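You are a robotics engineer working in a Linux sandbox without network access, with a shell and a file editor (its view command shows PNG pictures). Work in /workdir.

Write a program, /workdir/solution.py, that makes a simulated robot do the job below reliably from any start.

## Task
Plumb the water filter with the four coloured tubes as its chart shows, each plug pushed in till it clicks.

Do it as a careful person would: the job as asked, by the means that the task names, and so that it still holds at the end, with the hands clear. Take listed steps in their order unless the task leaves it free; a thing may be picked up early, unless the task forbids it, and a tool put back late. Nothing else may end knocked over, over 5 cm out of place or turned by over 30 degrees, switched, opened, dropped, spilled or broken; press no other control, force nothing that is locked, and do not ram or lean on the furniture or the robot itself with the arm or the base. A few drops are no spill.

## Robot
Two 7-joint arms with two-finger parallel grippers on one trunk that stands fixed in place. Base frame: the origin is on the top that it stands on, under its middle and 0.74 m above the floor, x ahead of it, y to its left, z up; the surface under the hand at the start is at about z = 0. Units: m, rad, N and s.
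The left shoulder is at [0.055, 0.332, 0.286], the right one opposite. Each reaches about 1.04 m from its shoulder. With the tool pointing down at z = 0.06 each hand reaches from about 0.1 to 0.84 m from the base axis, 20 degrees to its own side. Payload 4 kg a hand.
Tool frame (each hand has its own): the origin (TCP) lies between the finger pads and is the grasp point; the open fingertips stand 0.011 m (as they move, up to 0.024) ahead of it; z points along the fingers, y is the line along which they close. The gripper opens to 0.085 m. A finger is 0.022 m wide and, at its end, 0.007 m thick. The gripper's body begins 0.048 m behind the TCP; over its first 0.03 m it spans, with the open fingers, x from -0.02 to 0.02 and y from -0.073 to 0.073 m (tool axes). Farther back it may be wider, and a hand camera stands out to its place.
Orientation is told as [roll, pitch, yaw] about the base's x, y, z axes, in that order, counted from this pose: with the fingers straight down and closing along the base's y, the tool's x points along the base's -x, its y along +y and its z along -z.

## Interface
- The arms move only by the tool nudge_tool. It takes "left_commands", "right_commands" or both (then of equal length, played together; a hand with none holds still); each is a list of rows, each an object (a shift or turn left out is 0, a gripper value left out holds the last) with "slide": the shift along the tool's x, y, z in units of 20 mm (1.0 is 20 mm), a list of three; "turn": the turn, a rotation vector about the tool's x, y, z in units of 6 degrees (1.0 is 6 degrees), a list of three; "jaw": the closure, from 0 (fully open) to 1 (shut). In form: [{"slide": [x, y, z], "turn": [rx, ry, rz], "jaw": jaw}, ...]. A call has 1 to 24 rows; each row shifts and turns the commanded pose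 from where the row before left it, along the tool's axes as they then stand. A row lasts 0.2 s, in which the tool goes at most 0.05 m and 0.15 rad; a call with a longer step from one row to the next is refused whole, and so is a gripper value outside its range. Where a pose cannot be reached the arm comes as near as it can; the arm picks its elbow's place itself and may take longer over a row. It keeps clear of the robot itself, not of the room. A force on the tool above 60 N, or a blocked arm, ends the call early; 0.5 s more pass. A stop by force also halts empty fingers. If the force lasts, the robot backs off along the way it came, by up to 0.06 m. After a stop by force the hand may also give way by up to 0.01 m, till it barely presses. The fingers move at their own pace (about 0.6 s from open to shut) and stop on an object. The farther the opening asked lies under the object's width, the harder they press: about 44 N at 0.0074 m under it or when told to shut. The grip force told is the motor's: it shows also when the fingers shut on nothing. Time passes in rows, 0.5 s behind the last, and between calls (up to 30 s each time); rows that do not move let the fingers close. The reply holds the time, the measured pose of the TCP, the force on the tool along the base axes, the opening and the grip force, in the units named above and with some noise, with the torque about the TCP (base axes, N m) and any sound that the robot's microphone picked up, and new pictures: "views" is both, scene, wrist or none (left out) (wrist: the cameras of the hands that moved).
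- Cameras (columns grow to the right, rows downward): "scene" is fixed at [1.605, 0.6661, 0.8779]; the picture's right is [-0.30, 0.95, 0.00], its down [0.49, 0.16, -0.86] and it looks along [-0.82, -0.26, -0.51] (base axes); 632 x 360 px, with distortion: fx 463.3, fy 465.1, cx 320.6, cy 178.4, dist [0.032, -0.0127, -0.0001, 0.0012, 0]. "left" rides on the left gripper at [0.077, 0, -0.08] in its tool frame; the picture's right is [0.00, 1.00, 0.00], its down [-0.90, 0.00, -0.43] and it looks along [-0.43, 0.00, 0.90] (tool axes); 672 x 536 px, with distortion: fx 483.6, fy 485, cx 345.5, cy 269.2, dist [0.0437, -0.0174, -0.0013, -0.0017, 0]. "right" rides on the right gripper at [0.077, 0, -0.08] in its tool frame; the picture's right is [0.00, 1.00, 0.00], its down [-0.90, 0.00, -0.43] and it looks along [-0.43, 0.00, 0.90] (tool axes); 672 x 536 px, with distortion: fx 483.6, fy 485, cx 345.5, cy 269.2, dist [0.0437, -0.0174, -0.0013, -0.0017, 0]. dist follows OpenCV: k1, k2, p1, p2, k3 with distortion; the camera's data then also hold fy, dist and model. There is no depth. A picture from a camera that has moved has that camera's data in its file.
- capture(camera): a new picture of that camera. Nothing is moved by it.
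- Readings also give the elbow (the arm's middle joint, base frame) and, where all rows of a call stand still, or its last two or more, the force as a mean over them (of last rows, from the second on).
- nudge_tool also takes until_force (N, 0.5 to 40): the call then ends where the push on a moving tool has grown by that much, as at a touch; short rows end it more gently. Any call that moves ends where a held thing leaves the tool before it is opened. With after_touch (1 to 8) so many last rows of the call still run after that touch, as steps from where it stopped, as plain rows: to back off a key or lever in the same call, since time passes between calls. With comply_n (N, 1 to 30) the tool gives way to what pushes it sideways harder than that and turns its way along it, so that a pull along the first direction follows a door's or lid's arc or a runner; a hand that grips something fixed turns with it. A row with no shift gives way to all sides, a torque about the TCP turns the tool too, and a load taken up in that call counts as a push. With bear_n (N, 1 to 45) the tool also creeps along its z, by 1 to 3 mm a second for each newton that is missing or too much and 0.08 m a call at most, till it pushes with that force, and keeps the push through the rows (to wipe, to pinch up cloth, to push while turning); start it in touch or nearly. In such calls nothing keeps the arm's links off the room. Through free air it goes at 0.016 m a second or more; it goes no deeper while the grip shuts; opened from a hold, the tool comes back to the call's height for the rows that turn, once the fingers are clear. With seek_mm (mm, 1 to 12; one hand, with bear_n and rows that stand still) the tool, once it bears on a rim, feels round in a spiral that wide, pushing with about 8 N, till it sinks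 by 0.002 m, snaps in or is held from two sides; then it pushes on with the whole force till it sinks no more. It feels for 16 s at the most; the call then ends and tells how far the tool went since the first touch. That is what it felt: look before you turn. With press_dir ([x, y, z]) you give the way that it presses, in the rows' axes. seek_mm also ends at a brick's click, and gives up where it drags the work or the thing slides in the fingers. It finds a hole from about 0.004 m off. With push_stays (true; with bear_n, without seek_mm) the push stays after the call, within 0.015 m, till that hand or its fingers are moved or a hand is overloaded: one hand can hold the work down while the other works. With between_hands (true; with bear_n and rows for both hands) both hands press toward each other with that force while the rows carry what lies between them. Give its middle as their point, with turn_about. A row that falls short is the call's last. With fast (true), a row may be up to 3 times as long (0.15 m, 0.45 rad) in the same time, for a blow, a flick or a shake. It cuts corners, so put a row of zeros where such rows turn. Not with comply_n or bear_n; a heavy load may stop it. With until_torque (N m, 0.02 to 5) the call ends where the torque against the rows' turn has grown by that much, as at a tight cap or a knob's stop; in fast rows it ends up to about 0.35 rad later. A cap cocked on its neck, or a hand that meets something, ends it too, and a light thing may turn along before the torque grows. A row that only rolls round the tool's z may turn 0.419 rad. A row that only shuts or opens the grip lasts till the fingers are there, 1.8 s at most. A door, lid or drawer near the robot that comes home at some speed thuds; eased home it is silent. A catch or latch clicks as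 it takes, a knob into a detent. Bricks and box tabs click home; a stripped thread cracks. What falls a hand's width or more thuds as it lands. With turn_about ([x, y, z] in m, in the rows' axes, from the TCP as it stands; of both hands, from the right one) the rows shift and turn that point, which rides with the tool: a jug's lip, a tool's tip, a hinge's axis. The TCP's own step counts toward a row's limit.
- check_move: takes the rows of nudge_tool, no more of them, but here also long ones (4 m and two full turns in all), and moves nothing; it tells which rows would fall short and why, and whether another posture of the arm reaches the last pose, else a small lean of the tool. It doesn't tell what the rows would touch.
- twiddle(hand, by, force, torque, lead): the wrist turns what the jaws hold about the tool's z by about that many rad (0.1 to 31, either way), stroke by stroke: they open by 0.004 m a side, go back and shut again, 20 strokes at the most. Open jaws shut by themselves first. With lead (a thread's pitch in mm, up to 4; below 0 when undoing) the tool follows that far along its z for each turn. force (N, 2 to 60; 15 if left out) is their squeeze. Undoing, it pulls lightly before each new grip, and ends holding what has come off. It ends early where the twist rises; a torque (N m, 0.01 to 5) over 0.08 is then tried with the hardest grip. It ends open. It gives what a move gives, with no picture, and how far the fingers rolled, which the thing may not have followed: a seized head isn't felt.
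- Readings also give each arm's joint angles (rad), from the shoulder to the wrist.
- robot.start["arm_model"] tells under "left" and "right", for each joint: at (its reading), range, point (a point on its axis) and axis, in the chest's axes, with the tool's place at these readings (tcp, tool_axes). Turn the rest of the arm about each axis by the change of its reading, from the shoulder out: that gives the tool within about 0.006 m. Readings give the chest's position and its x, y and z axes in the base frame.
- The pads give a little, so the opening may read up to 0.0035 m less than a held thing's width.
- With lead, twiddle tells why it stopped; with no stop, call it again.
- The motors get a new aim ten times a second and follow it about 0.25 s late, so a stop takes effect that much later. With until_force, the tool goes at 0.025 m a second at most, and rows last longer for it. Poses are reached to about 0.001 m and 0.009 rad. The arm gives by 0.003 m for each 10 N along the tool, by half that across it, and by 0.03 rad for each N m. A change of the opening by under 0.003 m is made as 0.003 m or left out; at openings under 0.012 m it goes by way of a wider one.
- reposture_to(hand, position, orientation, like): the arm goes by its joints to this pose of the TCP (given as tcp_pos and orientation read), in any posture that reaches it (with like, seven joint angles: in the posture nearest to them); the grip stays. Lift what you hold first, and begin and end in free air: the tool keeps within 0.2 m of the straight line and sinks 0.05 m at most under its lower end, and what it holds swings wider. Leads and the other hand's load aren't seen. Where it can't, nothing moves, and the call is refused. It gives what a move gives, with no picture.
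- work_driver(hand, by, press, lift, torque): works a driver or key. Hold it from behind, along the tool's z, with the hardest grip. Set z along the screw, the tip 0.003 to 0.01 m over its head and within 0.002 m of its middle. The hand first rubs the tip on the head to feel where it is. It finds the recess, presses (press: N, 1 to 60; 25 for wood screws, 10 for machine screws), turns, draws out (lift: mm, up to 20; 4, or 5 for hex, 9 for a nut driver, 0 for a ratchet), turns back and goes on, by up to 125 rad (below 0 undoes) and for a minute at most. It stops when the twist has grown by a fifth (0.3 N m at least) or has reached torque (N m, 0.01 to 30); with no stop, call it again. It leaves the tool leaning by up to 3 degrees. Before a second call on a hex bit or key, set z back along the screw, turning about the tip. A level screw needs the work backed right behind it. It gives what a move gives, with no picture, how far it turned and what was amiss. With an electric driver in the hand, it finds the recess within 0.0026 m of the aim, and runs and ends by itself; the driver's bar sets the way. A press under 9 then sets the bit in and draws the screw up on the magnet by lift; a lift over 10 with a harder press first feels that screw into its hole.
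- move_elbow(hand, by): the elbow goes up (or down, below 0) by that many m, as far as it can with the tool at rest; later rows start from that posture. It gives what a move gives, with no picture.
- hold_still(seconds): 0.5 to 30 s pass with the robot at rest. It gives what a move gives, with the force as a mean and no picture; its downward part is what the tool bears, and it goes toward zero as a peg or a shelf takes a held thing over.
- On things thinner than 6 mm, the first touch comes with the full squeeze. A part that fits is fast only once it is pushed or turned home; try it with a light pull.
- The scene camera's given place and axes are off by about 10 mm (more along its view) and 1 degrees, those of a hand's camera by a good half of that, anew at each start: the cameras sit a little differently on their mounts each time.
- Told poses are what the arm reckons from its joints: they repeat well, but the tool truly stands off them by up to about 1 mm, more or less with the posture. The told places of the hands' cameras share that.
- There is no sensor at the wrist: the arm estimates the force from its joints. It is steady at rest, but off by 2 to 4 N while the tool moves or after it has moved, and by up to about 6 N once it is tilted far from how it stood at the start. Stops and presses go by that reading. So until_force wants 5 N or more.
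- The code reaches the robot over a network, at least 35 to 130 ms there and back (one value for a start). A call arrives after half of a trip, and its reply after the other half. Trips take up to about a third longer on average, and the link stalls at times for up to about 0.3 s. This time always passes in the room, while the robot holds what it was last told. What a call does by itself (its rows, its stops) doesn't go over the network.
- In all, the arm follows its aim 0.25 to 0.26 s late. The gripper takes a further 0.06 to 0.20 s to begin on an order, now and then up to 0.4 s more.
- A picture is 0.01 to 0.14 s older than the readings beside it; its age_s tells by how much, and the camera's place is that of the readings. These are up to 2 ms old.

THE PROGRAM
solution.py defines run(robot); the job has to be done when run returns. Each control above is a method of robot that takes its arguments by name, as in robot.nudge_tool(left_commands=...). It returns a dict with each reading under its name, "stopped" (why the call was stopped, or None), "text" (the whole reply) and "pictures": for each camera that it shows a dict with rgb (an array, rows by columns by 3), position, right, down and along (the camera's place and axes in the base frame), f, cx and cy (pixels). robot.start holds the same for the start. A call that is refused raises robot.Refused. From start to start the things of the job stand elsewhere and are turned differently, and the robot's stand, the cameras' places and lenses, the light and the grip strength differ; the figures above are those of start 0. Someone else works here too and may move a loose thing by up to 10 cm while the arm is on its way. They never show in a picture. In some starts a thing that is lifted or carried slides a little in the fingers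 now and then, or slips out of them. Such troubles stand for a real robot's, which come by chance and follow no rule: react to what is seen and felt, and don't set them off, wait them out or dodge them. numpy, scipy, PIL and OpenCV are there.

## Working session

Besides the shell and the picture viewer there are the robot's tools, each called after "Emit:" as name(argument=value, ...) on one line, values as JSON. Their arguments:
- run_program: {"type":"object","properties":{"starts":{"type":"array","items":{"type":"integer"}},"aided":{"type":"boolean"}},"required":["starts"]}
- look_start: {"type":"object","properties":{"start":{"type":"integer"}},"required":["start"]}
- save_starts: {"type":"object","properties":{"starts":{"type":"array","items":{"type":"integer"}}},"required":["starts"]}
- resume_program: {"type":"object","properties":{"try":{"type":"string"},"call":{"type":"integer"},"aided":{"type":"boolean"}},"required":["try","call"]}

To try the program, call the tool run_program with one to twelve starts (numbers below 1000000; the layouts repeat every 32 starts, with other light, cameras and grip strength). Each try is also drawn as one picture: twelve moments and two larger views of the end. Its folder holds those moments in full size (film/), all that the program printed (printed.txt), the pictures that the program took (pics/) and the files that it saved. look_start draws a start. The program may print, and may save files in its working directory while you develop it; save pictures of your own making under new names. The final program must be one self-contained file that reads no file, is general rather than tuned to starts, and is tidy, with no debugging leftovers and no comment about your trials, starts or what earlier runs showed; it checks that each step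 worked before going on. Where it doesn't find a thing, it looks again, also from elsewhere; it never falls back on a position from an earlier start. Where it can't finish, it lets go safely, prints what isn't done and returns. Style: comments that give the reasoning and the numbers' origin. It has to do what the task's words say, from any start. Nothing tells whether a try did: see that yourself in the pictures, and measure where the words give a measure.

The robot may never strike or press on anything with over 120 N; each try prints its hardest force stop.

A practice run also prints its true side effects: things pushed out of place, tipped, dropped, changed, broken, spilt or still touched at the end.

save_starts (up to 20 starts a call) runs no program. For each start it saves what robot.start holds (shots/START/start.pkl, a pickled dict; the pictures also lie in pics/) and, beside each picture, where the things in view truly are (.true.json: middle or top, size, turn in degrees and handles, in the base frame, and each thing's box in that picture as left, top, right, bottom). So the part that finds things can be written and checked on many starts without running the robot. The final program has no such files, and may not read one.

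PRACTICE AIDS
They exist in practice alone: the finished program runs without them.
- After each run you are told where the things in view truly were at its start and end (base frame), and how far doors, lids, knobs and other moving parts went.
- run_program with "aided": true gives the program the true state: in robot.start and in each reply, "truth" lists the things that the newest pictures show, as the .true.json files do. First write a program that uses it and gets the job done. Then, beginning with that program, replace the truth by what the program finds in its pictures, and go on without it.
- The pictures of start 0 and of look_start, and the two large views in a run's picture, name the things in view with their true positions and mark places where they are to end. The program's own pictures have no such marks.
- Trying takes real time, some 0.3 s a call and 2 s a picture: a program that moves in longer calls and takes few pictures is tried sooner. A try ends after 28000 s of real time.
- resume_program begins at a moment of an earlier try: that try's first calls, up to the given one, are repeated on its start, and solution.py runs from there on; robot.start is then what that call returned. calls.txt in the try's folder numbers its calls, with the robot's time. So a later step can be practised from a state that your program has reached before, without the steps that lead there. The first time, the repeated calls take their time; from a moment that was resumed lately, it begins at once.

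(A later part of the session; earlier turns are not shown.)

```bash
cd /workdir && sed -n 1440,1732p solution.py
```

```text
# Overlapping views of the table; they are staggered, so that a tube's height shows whichever way it runs.
SURVEY = [hand_pose(0.12, -0.21, 0.25, -12), hand_pose(0.17, -0.09, 0.25, -12), hand_pose(0.23, -0.05, 0.24, 0, 10),
          hand_pose(0.11, 0.02, 0.25, -12, 12), hand_pose(0.15, 0.13, 0.23, -12, 17)]
# Where those views are moved to when a step has failed, so that what was hidden shows.
ELSEWHERE = np.array([(0, 0, 0), (0.025, -0.03, -0.01), (0, -0.05, 0.02)])
PATIENCE = 6              # rounds on one plug before another tube has its turn
ROUNDS = 8 * 10           # ten for each plug


def slacken(arm):
    """Moves the hand toward the face, where a loop that hangs taut round the fingers drops off."""
    pose = arm.aim[0] - np.clip(arm.aim[0][0] - 0.08, 0.0, 0.05) * X, arm.aim[1]
    if arm.rehearse(arm.joints, [pose]) >= arm.floor:
        arm.slide(pose, 0.005, until_force=7)


def survey(arm, shift):
    views = []
    for position, axes in SURVEY if arm.aim[0][1] < -0.03 else SURVEY[::-1]:
        pose = position + shift, axes
        try:
            # With the upper arm bent back over the shoulder or the wrist flipped, rows would wind up the joints.
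            askew = arm.joints[1] < 0 or (views and arm.joints[5] < 0)
            if not (askew and arm.change_posture(pose)):
                # On the way up a loop may be round the fingers, so they go by feel and open only then.
                arm.move(pose, **({} if views else {"until_force": 12}))
            if arm.width < FULL_OPENING - 0.003:
                arm.open_to(FULL_OPENING)
            views.append(arm.look())
        except Trouble:
            # A view that the arm cannot get to may be done without.
            if not views:
                slacken(arm)
    if len(views) < 3:
        raise Trouble("the table could not be looked at")
    return Scene(views)


def look_closer(arm, scene, plug, grip):
    """The plug as it shows from over a grip on it. The scene takes that view in."""
    view = hover(arm, grip)
    places = plug.middle + np.mgrid[-0.008:0.009:0.002, -0.008:0.009:0.002, 0:1].reshape(3, -1).T
    if not any(found.axes[:, 0] @ plug.axes[:, 0] > 0.8 for found in match_plugs([view], plug.colour, places)):
        raise Trouble("the plug has moved")
    plug = fit_plug([view, *scene.views_of(plug)], plug, np.array([0.003, 0.003, 0.003]), np.array([0.05, 0.1, 0.1]))
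    if plug.middle[2] < LYING + 0.002 and abs(plug.axes[2, 0]) < 0.08:
        # One that lies flat on the table is told best by the near view alone.
        flat = Plug(plug.colour, np.r_[plug.middle[:2], LYING], axes_along(plug.axes[:, 0] * (1, 1, 0)))
        plug = fit_plug([view], flat, np.array([0.002, 0.002, 0.0002]), np.array([0.05, 0.01, 0.1]))
    if plug.match < 0.75:
        raise Trouble("the plug has moved")
    scene.add(view)
    return plug


class Tube:
    """One of the four tubes: its two sockets, which of them it is plugged into, and how the work on
    it has gone since its last click."""

    def __init__(self, colour, chart):
        self.colour = colour
        self.sockets = [socket for socket, wanted in enumerate(chart) if wanted == colour]
        self.plugged = []
        self.rounds = self.setbacks = 0
        self.awkward = []                 # leans of the hand at which the arm found no way to it
        # Plugged in, it hovers over the table as half an ellipse, 0.185 deep.
        ends, angles = SOCKET_Y[self.sockets], np.linspace(0, np.pi, 60)
        self.centre, self.radii = np.array([0, ends.mean()]), np.array([0.185, np.ptp(ends) / 2])
        self.loop = self.centre + self.radii * np.c_[np.sin(angles), np.cos(angles)]

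    @property
    def done(self):
        return len(self.plugged) == 2

    def strain(self, middle, yaw):
        """How far the loose plug is from where it would lie without friction, if the other is in:
        a tube springs back to a U 0.08 wide. The farther out the plug lies, the wider that U gapes,
        and friction does not hold it any narrower."""
        if not self.plugged:
            return 0.0
        socket_y = SOCKET_Y[self.plugged[0]]
        out, width = middle[..., 0], (middle[..., 1] - socket_y) * np.sign(self.centre[1] - socket_y)
        return np.hypot(out - 0.03, width - 0.08) + 0.06 * np.abs(yaw) + 4 * over(0.045 + 0.5 * out, width)

    def crosses(self, other):
        """Whether the chart has the two tubes run over each other."""
        return other is not self and self.sockets[0] < other.sockets[1] and other.sockets[0] < self.sockets[1]

    def weaves(self, plug, socket):
        """Whether a plug would have to be lifted out of this tube's loop to get to a socket."""
        inside = np.linalg.norm((plug.middle[:2] - self.centre) / self.radii) < 1
        return inside and not self.sockets[0] < socket < self.sockets[1]

    def loose_plugs(self, scene):
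        """Its loose plugs, from left to right. If just one end of the tube shows, the tube is followed
        from there, and its far end is taken for the other plug."""
        plugs = []
        for rough in scene.rough_plugs(self.colour, self.plugged)[:4]:
            views = scene.views_of(rough)
            if views and len(plugs + self.plugged) < 2:
                plug = fit_plug(views, rough, np.array([0.003, 0.003, 0.004]), np.array([0.05, 0.1, 0.15]))
                new = all(np.linalg.norm(plug.middle - other.middle) > 0.013 for other in plugs)
                if new and rough.match + plug.match > 1.6 and plug.middle[2] > 0:
                    plugs.append(plug)
                    scene.add_stem(plug)
        ends = plugs + [plug_at_socket(self.colour, socket) for socket in self.plugged]
        if len(ends) == 1:
            plugs += [Plug(self.colour, end.middle, end.axes @ FACING) for end in scene.trace(ends[0])[-1:]]
        return sorted(plugs, key=lambda plug: plug.middle[1])

    def choices(self, scene):
        """The steps that could come next, as (plug, socket, the places that the fingers will have to get at)."""
        plugs = self.loose_plugs(scene)
        if self.plugged:
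            free = set(self.sockets) - set(self.plugged)
            return [(plug, socket, [plug.middle[:2]]) for plug in plugs for socket in free]
        steps = []
        for end, side in ((0, 1), (-1, -1)) if plugs else ():
            plug, socket = plugs[end], self.sockets[end]
            # The other plug must stay on its own side, or the tube would cross itself. It is dragged
            # along to within 0.21 of the socket.
            apart = side * (plugs[-1 - end].middle[1] - SOCKET_Y[socket])
            if apart > 0.03:
                other_end = 0.11, SOCKET_Y[socket] + side * np.clip(apart, 0.08, 0.21)
                steps.append((plug, socket, [plug.middle[:2], other_end]))
        return steps


def next_step(arm, scene, tubes):
    """The tube, plug and socket to do next. A tube that is half done is finished first, as it sprawls
    over the others, and one that has given much trouble waits. Next comes one that is to cross no
    other, before their loops lie in its way. Else the order is taken in which the finished loops
    least hinder the fingers and enclose the fewest loose plugs."""
    done = [tube for tube in tubes if tube.done]
    choices = {tube: steps for tube in tubes if not tube.done and (steps := tube.choices(scene))}
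    if not choices:
        raise Trouble("no loose plug shows")

    def hindrance(step, earlier):
        plug, socket, places = step
        return sum(sum(1 - ramp(np.linalg.norm(tube.loop - place, axis=1).min(), 0.02, 0.045) for place in places)
                   + 1.5 * tube.weaves(plug, socket) for tube in (*done, *earlier))

    def rank(tube, step):
        later = min(sum(min(hindrance(other, (tube, *order[:n])) for other in choices[each])
                        for n, each in enumerate(order))
                    for order in itertools.permutations(set(choices) - {tube}))
        gap = best_grip(arm, scene, plug_grips(step[0]))[1] if step[0].match > 0 else -1.0
        far = abs(step[0].middle[1] - SOCKET_Y[step[1]])
        return hindrance(step, ()) + later + 1.5 * (1 - ramp(gap, -0.004, 0.001)) - 0.5 * far

    def urgency(tube):
        return tube.rounds // PATIENCE, not tube.plugged, any(tube.crosses(other) for other in tubes)

    def best_of(candidates):
        pairs = [(tube, step) for tube in candidates for step in choices[tube]]
        tube, step = min(pairs, key=lambda pair: rank(*pair))
        return tube, step[0], step[1]

    first = min(map(urgency, choices))
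    tube, plug, socket = best_of(tube for tube in choices if urgency(tube) == first)
    # A plug that is lifted out of a loose tube which lies on its own would hook that one, so the upper goes first.
    upper = [other for other in choices if other is not tube and not tube.plugged and other.rounds < PATIENCE
             and scene.depth_in(other.colour, plug.middle) > 0.015 and scene.under(plug, other.colour)]
    return best_of(upper) if upper else (tube, plug, socket)


class Step:
    """A loose plug that is to go into a socket, and the finished loops that its tube runs under."""

    def __init__(self, scene, tubes, tube, plug, socket):
        self.scene, self.tube, self.plug, self.socket = scene, tube, plug, socket
        self.tries = tube.rounds % PATIENCE
        self.course = scene.trace(plug)
        self.above = {other: places for other in tubes if other.done and (places := scene.under(plug, other.colour))}
        # A tube that runs under a loop and is then carried over it gets linked with it like a chain. Two that
        # cross anyway have the slack for that; from under any other it is drawn out first, if that will go.
        self.traps = [other for other in self.above if tube.rounds < PATIENCE and not other.crosses(tube)
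                      and scene.cuts(other.colour, plug.middle[None], SOCKETS[socket]) > 0]
        # Then the fingers must pass over the plug and so many places of the tube's course.
        self.skip = max((self.above[other][0] + 4 for other in self.traps), default=0)

    def drawback(self, middles, yaws):
        """What it costs, in metres of way, to lay the plug down at these places and yaws.
        Friction holds it little farther out than where it has been dragged to."""
        holds = max(0.12, self.tube.strain(self.plug.middle, self.plug.yaw) - 0.01)
        cuts = [self.scene.cuts(other.colour, middles, SOCKETS[self.socket]) for other in self.traps]
        return 2 * over(self.tube.strain(middles, yaws), holds) + sum(8 * over(cut, -0.025) for cut in cuts)


def fetch(arm, scene, step):
    """Plugs in a loose plug, or else brings it to where that can be done. Tells whether it clicked."""
    tube = step.tube
    if not step.traps and tube.setbacks < 2 and step.plug.match > 0:
        grip, gap = best_grip(arm, scene, plug_grips(step.plug))
        if grip is not None:
            step.plug = look_closer(arm, scene, step.plug, grip)
            grip, gap = best_grip(arm, scene, plug_grips(step.plug))
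        # The cloud is a little fatter than the tubes, so when it takes long a tighter grip is worth a try.
        if grip is not None and gap > -0.0005 * min(tube.rounds, PATIENCE):
            return plug_in(arm, grip, step.socket, any(other.weaves(step.plug, step.socket) for other in step.above))
    tube.setbacks = 0
    free_plug(arm, scene, step)
    return False


def drawn_out(scene, chart):
    """The sockets whose plugs seem to stand out. From this far, colours bleed by up to 2 mm."""
    return {socket for socket, colour in enumerate(chart) for view in scene.views_of(plug_at_socket(colour, socket))[:1]
            if stands_out(view, colour, socket)[1] > 0.002}


def seems_fast(out, clicked, presses):
    """Whether a plug that stands out by so much needs no further push. The latch takes within the last
    millimetre, and friction holds a plug short of it against a light pull, so only the click is proof.
    After the click a plug has 1.4 mm of play or more. A click may also go unheard: the more pushes
    have brought none, the more is put down to play."""
    return out < 0.0014 * clicked + 0.0003 * presses


def plumb(arm, chart, home, clicked):
    """Looks at the table and does the next thing, till all plugs are in. It keeps two sets of sockets:
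    those whose plugs are home and still show there, and those that have been heard to click."""
    tubes = [Tube(colour, chart) for colour in range(len(COLOURS))]
    presses = [0] * len(SOCKETS)
    troubles, doubted, inspected = 0, set(), False
    for rounds_left in range(ROUNDS, -1, -1):
        tube = None
        try:
            scene = survey(arm, ELSEWHERE[troubles % len(ELSEWHERE)])
            # A plug that has clicked may well be hidden under another tube.
            filled = {socket for socket, colour in enumerate(chart)
                      if scene.shows_in(socket, chart if socket in home else [colour], socket in home)} - doubted
            home &= filled
            if len(home) == len(SOCKETS) and not inspected:
                home -= drawn_out(scene, chart)
                inspected = True
            if len(home) == len(SOCKETS) or not rounds_left:
                return
            for each in tubes:
                each.plugged = sorted(filled.intersection(each.sockets))
            if filled - home:
                socket = min(filled - home, key=lambda s: tubes[chart[s]].rounds)
                # Should it be a loose plug that only lies before the socket, the next round takes it for one.
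                tube, doubted = tubes[chart[socket]], {socket}
                grip, out = look_at_socket(arm, tube.colour, socket)
                if seems_fast(out, socket in clicked, presses[socket]):
                    home.add(socket)
                presses[socket] += 1
                click = socket not in home and press_home(arm, grip, out)
                doubted = set()
            else:
                doubted = set()
                tube, plug, socket = next_step(arm, scene, tubes)
                click = fetch(arm, scene, Step(scene, tubes, tube, plug, socket))
            troubles = 0
            tube.rounds += 1
            if click:
                home.add(socket)
                clicked.add(socket)
            if socket in home:
                tube.rounds, tube.setbacks, tube.awkward = 0, 0, []
        except (Trouble, ValueError, QhullError):      # the last two: too few points for a fit or a hull
            troubles += 1
            if tube:
                tube.rounds += 1
                tube.setbacks += 1
            set_down(arm)


def run(robot):
    chart, home, clicked = None, set(), set()

    def all_but(sockets):
        return ", ".join(f"{COLOURS[colour]} in socket {n + 1} from the left"
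                         for n, colour in enumerate(chart) if n not in sockets)

    try:
        arm = get_ready(find_filter(robot))
        measure_filter(arm)
        chart = read_chart(arm)
        plumb(arm, chart, home, clicked)
    except Trouble as trouble:
        print("Gave up:", trouble)
    if chart is None:
        print("Not done: no tube is plugged in.")
    elif all_but(home):
        print("Not done:", all_but(home))
    elif all_but(clicked):
        print("All plugs are pushed in, but no click was heard from", all_but(clicked))
    else:
        print("All eight plugs have clicked and are home.")
```

Emit:
run_program(starts=[352,353,354,355,356,357,358,359,360,361,362,363])

```text
start 352: the program ran to its end; ended at 591 s after 340 calls; force stops 0; side effects: none; picture: runs/060_start352/film.png
truly, at the start (base frame, m): red tube middle [0.749, 0.393, 0.004]; red tube plug middle [0.63, 0.399, 0.008], turned 68.0 degrees; red tube plug middle [0.66, 0.473, 0.008], turned 68.0 degrees; yellow tube middle [0.542, 0.228, 0.004]; yellow tube plug middle [0.423, 0.246, 0.008], turned 61.0 degrees; yellow tube plug middle [0.462, 0.317, 0.008], turned 61.0 degrees; green tube middle [0.836, 0.465, 0.004]; green tube plug middle [0.722, 0.501, 0.008], turned 53.0 degrees; green tube plug middle [0.77, 0.565, 0.008], turned 53.0 degrees; blue tube middle [0.654, 0.282, 0.004]; blue tube plug middle [0.538, 0.31, 0.008], turned 57.0 degrees; blue tube plug middle [0.582, 0.377, 0.008], turned 57.0 degrees
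truly, at the end (base frame, m): red tube middle [0.514, 0.307, 0.022]; red tube plug middle [0.374, 0.314, 0.04], turned 45.0 degrees; red tube plug middle [0.508, 0.448, 0.04], turned 44.0 degrees; yellow tube middle [0.559, 0.349, 0.024]; yellow tube plug middle [0.423, 0.363, 0.04], turned 46.0 degrees; yellow tube plug middle [0.545, 0.485, 0.04], turned 44.0 degrees; green tube middle [0.6, 0.391, 0.027]; green tube plug middle [0.46, 0.4, 0.04], turned 45.0 degrees; green tube plug middle [0.593, 0.533, 0.04], turned 45.0 degrees; blue tube middle [0.733, 0.516, 0.023]; blue tube plug middle [0.63, 0.569, 0.04], turned 44.0 degrees; blue tube plug middle [0.678, 0.618, 0.04], turned 45.0 degrees
All eight plugs have clicked and are home.

start 353: the program ran to its end; ended at 785 s after 451 calls; force stops 0; side effects: none; picture: runs/060_start353/film.png
truly, at the start (base frame, m): red tube middle [0.652, 0.287, 0.004]; red tube plug middle [0.556, 0.364, 0.008], turned 34.0 degrees; red tube plug middle [0.631, 0.405, 0.008], turned 29.0 degrees; yellow tube middle [0.501, 0.205, 0.004]; yellow tube plug middle [0.39, 0.249, 0.008], turned 49.0 degrees; yellow tube plug middle [0.443, 0.309, 0.008], turned 49.0 degrees; green tube middle [0.756, 0.376, 0.004]; green tube plug middle [0.656, 0.443, 0.008], turned 36.0 degrees; green tube plug middle [0.721, 0.491, 0.008], turned 36.0 degrees; blue tube middle [0.626, 0.309, 0.009]; blue tube plug middle [0.506, 0.306, 0.008], turned 69.0 degrees; blue tube plug middle [0.538, 0.397, 0.008], turned 64.0 degrees
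truly, at the end (base frame, m): red tube middle [0.515, 0.307, 0.025]; red tube plug middle [0.374, 0.314, 0.04], turned 45.0 degrees; red tube plug middle [0.508, 0.448, 0.04], turned 45.0 degrees; yellow tube middle [0.558, 0.349, 0.022]; yellow tube plug middle [0.423, 0.363, 0.04], turned 45.0 degrees; yellow tube plug middle [0.545, 0.485, 0.04], turned 44.0 degrees; green tube middle [0.6, 0.391, 0.028]; green tube plug middle [0.46, 0.4, 0.04], turned 45.0 degrees; green tube plug middle [0.593, 0.533, 0.04], turned 44.0 degrees; blue tube middle [0.733, 0.516, 0.023]; blue tube plug middle [0.629, 0.569, 0.04], turned 44.0 degrees; blue tube plug middle [0.678, 0.618, 0.04], turned 44.0 degrees
All eight plugs have clicked and are home.

start 354: the program ran to its end; ended at 832 s after 504 calls; force stops 0; side effects: none; picture: runs/060_start354/film.png
truly, at the start (base frame, m): red tube middle [0.716, 0.403, 0.004]; red tube plug middle [0.604, 0.424, 0.008], turned 66.0 degrees; red tube plug middle [0.637, 0.497, 0.008], turned 66.0 degrees; yellow tube middle [0.579, 0.168, 0.004]; yellow tube plug middle [0.467, 0.211, 0.008], turned 49.0 degrees; yellow tube plug middle [0.52, 0.272, 0.008], turned 49.0 degrees; green tube middle [0.827, 0.421, 0.004]; green tube plug middle [0.718, 0.47, 0.008], turned 46.0 degrees; green tube plug middle [0.773, 0.528, 0.008], turned 46.0 degrees; blue tube middle [0.569, 0.299, 0.004]; blue tube plug middle [0.461, 0.35, 0.008], turned 45.0 degrees; blue tube plug middle [0.517, 0.407, 0.008], turned 45.0 degrees
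truly, at the end (base frame, m): red tube middle [0.51, 0.303, 0.025]; red tube plug middle [0.374, 0.314, 0.04], turned 45.0 degrees; red tube plug middle [0.508, 0.448, 0.04], turned 44.0 degrees; yellow tube middle [0.559, 0.349, 0.022]; yellow tube plug middle [0.423, 0.363, 0.04], turned 46.0 degrees; yellow tube plug middle [0.545, 0.485, 0.04], turned 45.0 degrees; green tube middle [0.6, 0.391, 0.028]; green tube plug middle [0.46, 0.4, 0.04], turned 45.0 degrees; green tube plug middle [0.593, 0.533, 0.04], turned 45.0 degrees; blue tube middle [0.733, 0.516, 0.023]; blue tube plug middle [0.63, 0.57, 0.04], turned 45.0 degrees; blue tube plug middle [0.678, 0.618, 0.04], turned 45.0 degrees
All eight plugs have clicked and are home.

start 355: the program ran to its end; ended at 587 s after 343 calls; force stops 0; side effects: none; picture: runs/060_start355/film.png
truly, at the start (base frame, m): red tube middle [0.674, 0.358, 0.004]; red tube plug middle [0.596, 0.449, 0.008], turned 21.0 degrees; red tube plug middle [0.671, 0.478, 0.008], turned 21.0 degrees; yellow tube middle [0.654, 0.226, 0.004]; yellow tube plug middle [0.539, 0.257, 0.008], turned 55.0 degrees; yellow tube plug middle [0.584, 0.323, 0.008], turned 55.0 degrees; green tube middle [0.788, 0.475, 0.004]; green tube plug middle [0.684, 0.535, 0.008], turned 41.0 degrees; green tube plug middle [0.745, 0.587, 0.008], turned 41.0 degrees; blue tube middle [0.584, 0.267, 0.008]; blue tube plug middle [0.48, 0.323, 0.008], turned 39.0 degrees; blue tube plug middle [0.542, 0.374, 0.008], turned 40.0 degrees
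truly, at the end (base frame, m): red tube middle [0.515, 0.307, 0.025]; red tube plug middle [0.375, 0.314, 0.04], turned 46.0 degrees; red tube plug middle [0.508, 0.448, 0.04], turned 44.0 degrees; yellow tube middle [0.559, 0.349, 0.023]; yellow tube plug middle [0.423, 0.363, 0.04], turned 45.0 degrees; yellow tube plug middle [0.545, 0.484, 0.04], turned 44.0 degrees; green tube middle [0.6, 0.391, 0.027]; green tube plug middle [0.46, 0.4, 0.04], turned 45.0 degrees; green tube plug middle [0.593, 0.533, 0.04], turned 44.0 degrees; blue tube middle [0.733, 0.52, 0.029]; blue tube plug middle [0.63, 0.569, 0.04], turned 44.0 degrees; blue tube plug middle [0.678, 0.618, 0.04], turned 45.0 degrees
All eight plugs have clicked and are home.

start 356: the program ran to its end; ended at 647 s after 386 calls; force stops 0; side effects: none; picture: runs/060_start356/film.png
truly, at the start (base frame, m): red tube middle [0.706, 0.415, 0.004]; red tube plug middle [0.595, 0.457, 0.008], turned 50.0 degrees; red tube plug middle [0.646, 0.518, 0.008], turned 50.0 degrees; yellow tube middle [0.542, 0.214, 0.004]; yellow tube plug middle [0.426, 0.244, 0.008], turned 56.0 degrees; yellow tube plug middle [0.471, 0.31, 0.008], turned 56.0 degrees; green tube middle [0.792, 0.508, 0.004]; green tube plug middle [0.683, 0.557, 0.008], turned 46.0 degrees; green tube plug middle [0.738, 0.615, 0.008], turned 46.0 degrees; blue tube middle [0.643, 0.307, 0.004]; blue tube plug middle [0.525, 0.331, 0.008], turned 59.0 degrees; blue tube plug middle [0.566, 0.4, 0.008], turned 59.0 degrees
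truly, at the end (base frame, m): red tube middle [0.515, 0.308, 0.023]; red tube plug middle [0.374, 0.314, 0.04], turned 45.0 degrees; red tube plug middle [0.508, 0.448, 0.04], turned 45.0 degrees; yellow tube middle [0.56, 0.35, 0.025]; yellow tube plug middle [0.424, 0.363, 0.04], turned 46.0 degrees; yellow tube plug middle [0.545, 0.484, 0.04], turned 45.0 degrees; green tube middle [0.6, 0.391, 0.027]; green tube plug middle [0.46, 0.4, 0.04], turned 45.0 degrees; green tube plug middle [0.593, 0.533, 0.04], turned 45.0 degrees; blue tube middle [0.733, 0.516, 0.023]; blue tube plug middle [0.63, 0.569, 0.04], turned 44.0 degrees; blue tube plug middle [0.678, 0.618, 0.04], turned 45.0 degrees
All eight plugs have clicked and are home.

start 357: the program ran to its end; ended at 660 s after 373 calls; force stops 0; side effects: none; picture: runs/060_start357/film.png
truly, at the start (base frame, m): red tube middle [0.725, 0.348, 0.004]; red tube plug middle [0.618, 0.401, 0.008], turned 44.0 degrees; red tube plug middle [0.675, 0.457, 0.008], turned 45.0 degrees; yellow tube middle [0.563, 0.141, 0.004]; yellow tube plug middle [0.46, 0.201, 0.008], turned 40.0 degrees; yellow tube plug middle [0.521, 0.252, 0.008], turned 40.0 degrees; green tube middle [0.837, 0.378, 0.004]; green tube plug middle [0.717, 0.388, 0.008], turned 66.0 degrees; green tube plug middle [0.752, 0.465, 0.008], turned 64.0 degrees; blue tube middle [0.574, 0.274, 0.004]; blue tube plug middle [0.493, 0.365, 0.008], turned 19.0 degrees; blue tube plug middle [0.569, 0.392, 0.008], turned 19.0 degrees
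truly, at the end (base frame, m): red tube middle [0.522, 0.316, 0.022]; red tube plug middle [0.375, 0.314, 0.04], turned 46.0 degrees; red tube plug middle [0.508, 0.448, 0.04], turned 45.0 degrees; yellow tube middle [0.543, 0.338, 0.025]; yellow tube plug middle [0.423, 0.363, 0.04], turned 45.0 degrees; yellow tube plug middle [0.545, 0.484, 0.04], turned 44.0 degrees; green tube middle [0.6, 0.392, 0.027]; green tube plug middle [0.46, 0.4, 0.04], turned 45.0 degrees; green tube plug middle [0.593, 0.533, 0.04], turned 45.0 degrees; blue tube middle [0.737, 0.52, 0.023]; blue tube plug middle [0.63, 0.569, 0.04], turned 44.0 degrees; blue tube plug middle [0.678, 0.618, 0.04], turned 45.0 degrees
All eight plugs have clicked and are home.

start 358: the program ran to its end; ended at 1037 s after 639 calls; force stops 0; side effects: none; picture: runs/060_start358/film.png
truly, at the start (base frame, m): red tube middle [0.659, 0.378, 0.007]; red tube plug middle [0.57, 0.459, 0.008], turned 24.0 degrees; red tube plug middle [0.644, 0.491, 0.008], turned 24.0 degrees; yellow tube middle [0.493, 0.21, 0.004]; yellow tube plug middle [0.384, 0.259, 0.008], turned 46.0 degrees; yellow tube plug middle [0.439, 0.317, 0.008], turned 46.0 degrees; green tube middle [0.791, 0.328, 0.004]; green tube plug middle [0.693, 0.398, 0.008], turned 35.0 degrees; green tube plug middle [0.759, 0.444, 0.008], turned 35.0 degrees; blue tube middle [0.583, 0.296, 0.004]; blue tube plug middle [0.483, 0.361, 0.008], turned 38.0 degrees; blue tube plug middle [0.546, 0.409, 0.008], turned 38.0 degrees
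truly, at the end (base frame, m): red tube middle [0.522, 0.314, 0.029]; red tube plug middle [0.375, 0.314, 0.04], turned 46.0 degrees; red tube plug middle [0.509, 0.447, 0.04], turned 44.0 degrees; yellow tube middle [0.554, 0.345, 0.023]; yellow tube plug middle [0.423, 0.363, 0.04], turned 45.0 degrees; yellow tube plug middle [0.545, 0.484, 0.04], turned 44.0 degrees; green tube middle [0.601, 0.392, 0.027]; green tube plug middle [0.46, 0.4, 0.04], turned 46.0 degrees; green tube plug middle [0.593, 0.533, 0.04], turned 45.0 degrees; blue tube middle [0.733, 0.517, 0.023]; blue tube plug middle [0.63, 0.57, 0.04], turned 45.0 degrees; blue tube plug middle [0.678, 0.618, 0.04], turned 45.0 degrees
All eight plugs have clicked and are home.

start 359: the program ran to its end; ended at 624 s after 372 calls; force stops 0; side effects: none; picture: runs/060_start359/film.png
truly, at the start (base frame, m): red tube middle [0.672, 0.296, 0.006]; red tube plug middle [0.566, 0.346, 0.008], turned 46.0 degrees; red tube plug middle [0.61, 0.398, 0.008], turned 49.0 degrees; yellow tube middle [0.516, 0.154, 0.004]; yellow tube plug middle [0.433, 0.241, 0.008], turned 24.0 degrees; yellow tube plug middle [0.506, 0.274, 0.008], turned 24.0 degrees; green tube middle [0.787, 0.459, 0.004]; green tube plug middle [0.7, 0.542, 0.008], turned 27.0 degrees; green tube plug middle [0.772, 0.578, 0.008], turned 27.0 degrees; blue tube middle [0.6, 0.302, 0.004]; blue tube plug middle [0.492, 0.352, 0.008], turned 44.0 degrees; blue tube plug middle [0.547, 0.41, 0.008], turned 46.0 degrees
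truly, at the end (base frame, m): red tube middle [0.515, 0.308, 0.026]; red tube plug middle [0.508, 0.448, 0.04], turned -135.0 degrees; red tube plug middle [0.374, 0.314, 0.04], turned -135.0 degrees; yellow tube middle [0.559, 0.349, 0.025]; yellow tube plug middle [0.423, 0.363, 0.04], turned 46.0 degrees; yellow tube plug middle [0.545, 0.485, 0.04], turned 44.0 degrees; green tube middle [0.6, 0.391, 0.028]; green tube plug middle [0.46, 0.4, 0.04], turned 45.0 degrees; green tube plug middle [0.593, 0.533, 0.04], turned 44.0 degrees; blue tube middle [0.733, 0.516, 0.023]; blue tube plug middle [0.63, 0.569, 0.04], turned 44.0 degrees; blue tube plug middle [0.678, 0.618, 0.04], turned 45.0 degrees
All eight plugs have clicked and are home.

start 360: the program ran to its end; ended at 700 s after 415 calls; force stops 0; side effects: none; picture: runs/060_start360/film.png
truly, at the start (base frame, m): red tube middle [0.401, -0.7, 0.004]; red tube plug middle [0.438, -0.586, 0.008], turned -37.0 degrees; red tube plug middle [0.501, -0.634, 0.008], turned -37.0 degrees; yellow tube middle [0.173, -0.486, 0.004]; yellow tube plug middle [0.271, -0.419, 0.008], turned -75.0 degrees; yellow tube plug middle [0.292, -0.496, 0.008], turned -75.0 degrees; green tube middle [0.583, -0.789, 0.004]; green tube plug middle [0.566, -0.67, 0.008], turned -11.0 degrees; green tube plug middle [0.644, -0.686, 0.008], turned -11.0 degrees; blue tube middle [0.344, -0.544, 0.004]; blue tube plug middle [0.37, -0.427, 0.008], turned -32.0 degrees; blue tube plug middle [0.438, -0.47, 0.008], turned -32.0 degrees
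truly, at the end (base frame, m): red tube middle [0.342, -0.479, 0.022]; red tube plug middle [0.349, -0.34, 0.04], turned -45.0 degrees; red tube plug middle [0.483, -0.473, 0.04], turned -45.0 degrees; yellow tube middle [0.384, -0.524, 0.023]; yellow tube plug middle [0.398, -0.388, 0.04], turned -45.0 degrees; yellow tube plug middle [0.52, -0.509, 0.04], turned -45.0 degrees; green tube middle [0.428, -0.566, 0.027]; green tube plug middle [0.435, -0.425, 0.04], turned -45.0 degrees; green tube plug middle [0.568, -0.558, 0.04], turned -45.0 degrees; blue tube middle [0.552, -0.698, 0.023]; blue tube plug middle [0.605, -0.594, 0.04], turned -45.0 degrees; blue tube plug middle [0.654, -0.643, 0.04], turned -45.0 degrees
All eight plugs have clicked and are home.

start 361: the program ran to its end; ended at 652 s after 378 calls; force stops 0; side effects: none; picture: runs/060_start361/film.png
truly, at the start (base frame, m): red tube middle [0.714, 0.396, 0.004]; red tube plug middle [0.6, 0.431, 0.008], turned 54.0 degrees; red tube plug middle [0.648, 0.495, 0.008], turned 54.0 degrees; yellow tube middle [0.499, 0.162, 0.004]; yellow tube plug middle [0.392, 0.216, 0.008], turned 43.0 degrees; yellow tube plug middle [0.45, 0.271, 0.008], turned 43.0 degrees; green tube middle [0.822, 0.459, 0.004]; green tube plug middle [0.718, 0.52, 0.008], turned 40.0 degrees; green tube plug middle [0.78, 0.571, 0.008], turned 40.0 degrees; blue tube middle [0.589, 0.303, 0.004]; blue tube plug middle [0.477, 0.343, 0.008], turned 51.0 degrees; blue tube plug middle [0.528, 0.405, 0.008], turned 51.0 degrees
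truly, at the end (base frame, m): red tube middle [0.514, 0.308, 0.022]; red tube plug middle [0.374, 0.314, 0.04], turned 45.0 degrees; red tube plug middle [0.508, 0.448, 0.04], turned 45.0 degrees; yellow tube middle [0.559, 0.349, 0.024]; yellow tube plug middle [0.423, 0.363, 0.04], turned 45.0 degrees; yellow tube plug middle [0.545, 0.485, 0.04], turned 44.0 degrees; green tube middle [0.6, 0.391, 0.027]; green tube plug middle [0.46, 0.4, 0.04], turned 45.0 degrees; green tube plug middle [0.593, 0.533, 0.04], turned 44.0 degrees; blue tube middle [0.733, 0.516, 0.023]; blue tube plug middle [0.629, 0.569, 0.04], turned 44.0 degrees; blue tube plug middle [0.678, 0.618, 0.04], turned 45.0 degrees
All eight plugs have clicked and are home.

start 362: the program ran to its end; ended at 696 s after 403 calls; force stops 0; side effects: none; picture: runs/060_start362/film.png
truly, at the start (base frame, m): red tube middle [0.362, -0.597, 0.004]; red tube plug middle [0.41, -0.487, 0.008], turned -43.0 degrees; red tube plug middle [0.469, -0.542, 0.008], turned -43.0 degrees; yellow tube middle [0.202, -0.475, 0.004]; yellow tube plug middle [0.286, -0.39, 0.008], turned -65.0 degrees; yellow tube plug middle [0.321, -0.463, 0.008], turned -65.0 degrees; green tube middle [0.562, -0.684, 0.004]; green tube plug middle [0.587, -0.567, 0.008], turned -31.0 degrees; green tube plug middle [0.655, -0.609, 0.008], turned -31.0 degrees; blue tube middle [0.414, -0.542, 0.008]; blue tube plug middle [0.461, -0.434, 0.008], turned -46.0 degrees; blue tube plug middle [0.517, -0.491, 0.008], turned -45.0 degrees
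truly, at the end (base frame, m): red tube middle [0.377, -0.444, 0.025]; red tube plug middle [0.385, -0.304, 0.04], turned -44.0 degrees; red tube plug middle [0.519, -0.437, 0.04], turned -45.0 degrees; yellow tube middle [0.421, -0.489, 0.024]; green tube middle [0.462, -0.529, 0.023]; green tube plug middle [0.603, -0.522, 0.04], turned -45.0 degrees; blue tube middle [0.591, -0.664, 0.029]; blue tube plug middle [0.64, -0.559, 0.04], turned -45.0 degrees; blue tube plug middle [0.689, -0.608, 0.04], turned -45.0 degrees; chrome dome cover middle [0.776, -0.79, 0.016], turned -45.0 degrees; new cartridge middle [0.725, -0.868, 0.039], turned -45.0 degrees; worn cartridge middle [0.853, -0.755, 0.039], turned -45.0 degrees; brass ring nut middle [0.733, -0.967, 0.008], turned -45.0 degrees
All eight plugs have clicked and are home.

start 363: the program ran to its end; ended at 608 s after 376 calls; force stops 0; side effects: none; picture: runs/060_start363/film.png
truly, at the start (base frame, m): red tube middle [0.672, 0.386, 0.006]; red tube plug middle [0.579, 0.461, 0.008], turned 32.0 degrees; red tube plug middle [0.647, 0.503, 0.008], turned 32.0 degrees; yellow tube middle [0.508, 0.208, 0.004]; yellow tube plug middle [0.404, 0.266, 0.008], turned 41.0 degrees; yellow tube plug middle [0.464, 0.319, 0.008], turned 41.0 degrees; green tube middle [0.762, 0.473, 0.004]; green tube plug middle [0.666, 0.546, 0.008], turned 33.0 degrees; green tube plug middle [0.733, 0.59, 0.008], turned 33.0 degrees; blue tube middle [0.694, 0.313, 0.004]; blue tube plug middle [0.586, 0.366, 0.008], turned 44.0 degrees; blue tube plug middle [0.644, 0.422, 0.008], turned 44.0 degrees
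truly, at the end (base frame, m): red tube middle [0.514, 0.308, 0.022]; red tube plug middle [0.375, 0.314, 0.04], turned 46.0 degrees; red tube plug middle [0.508, 0.448, 0.04], turned 45.0 degrees; yellow tube middle [0.559, 0.349, 0.023]; yellow tube plug middle [0.423, 0.363, 0.04], turned 45.0 degrees; yellow tube plug middle [0.545, 0.485, 0.04], turned 44.0 degrees; green tube middle [0.6, 0.391, 0.026]; green tube plug middle [0.46, 0.4, 0.04], turned 45.0 degrees; green tube plug middle [0.593, 0.533, 0.04], turned 45.0 degrees; blue tube middle [0.732, 0.516, 0.023]; blue tube plug middle [0.629, 0.569, 0.04], turned 44.0 degrees; blue tube plug middle [0.678, 0.618, 0.04], turned 44.0 degrees
All eight plugs have clicked and are home.
```

```bash
cd /workdir && ls runs/060_start362/ && ls runs/060_start362/pics | tail -12 && python3 - <<'E'
import glob,cv2,numpy as np
fs=sorted(glob.glob('runs/060_start362/pics/*.png'))[-5:]
ims=[cv2.imread(f) for f in fs]
ims.append(np.zeros_like(ims[0]))
cv2.imwrite('v/a.png',np.vstack([np.hstack(ims[:3]),np.hstack(ims[3:])]))
E
```

```text
calls.txt
film
film.png
pics
printed.txt
solution.py
426_right.json
426_right.png
440_right.json
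440_right.png
442_right.json
442_right.png
446_right.json
446_right.png
448_right.json
448_right.png
450_right.json
450_right.png
```

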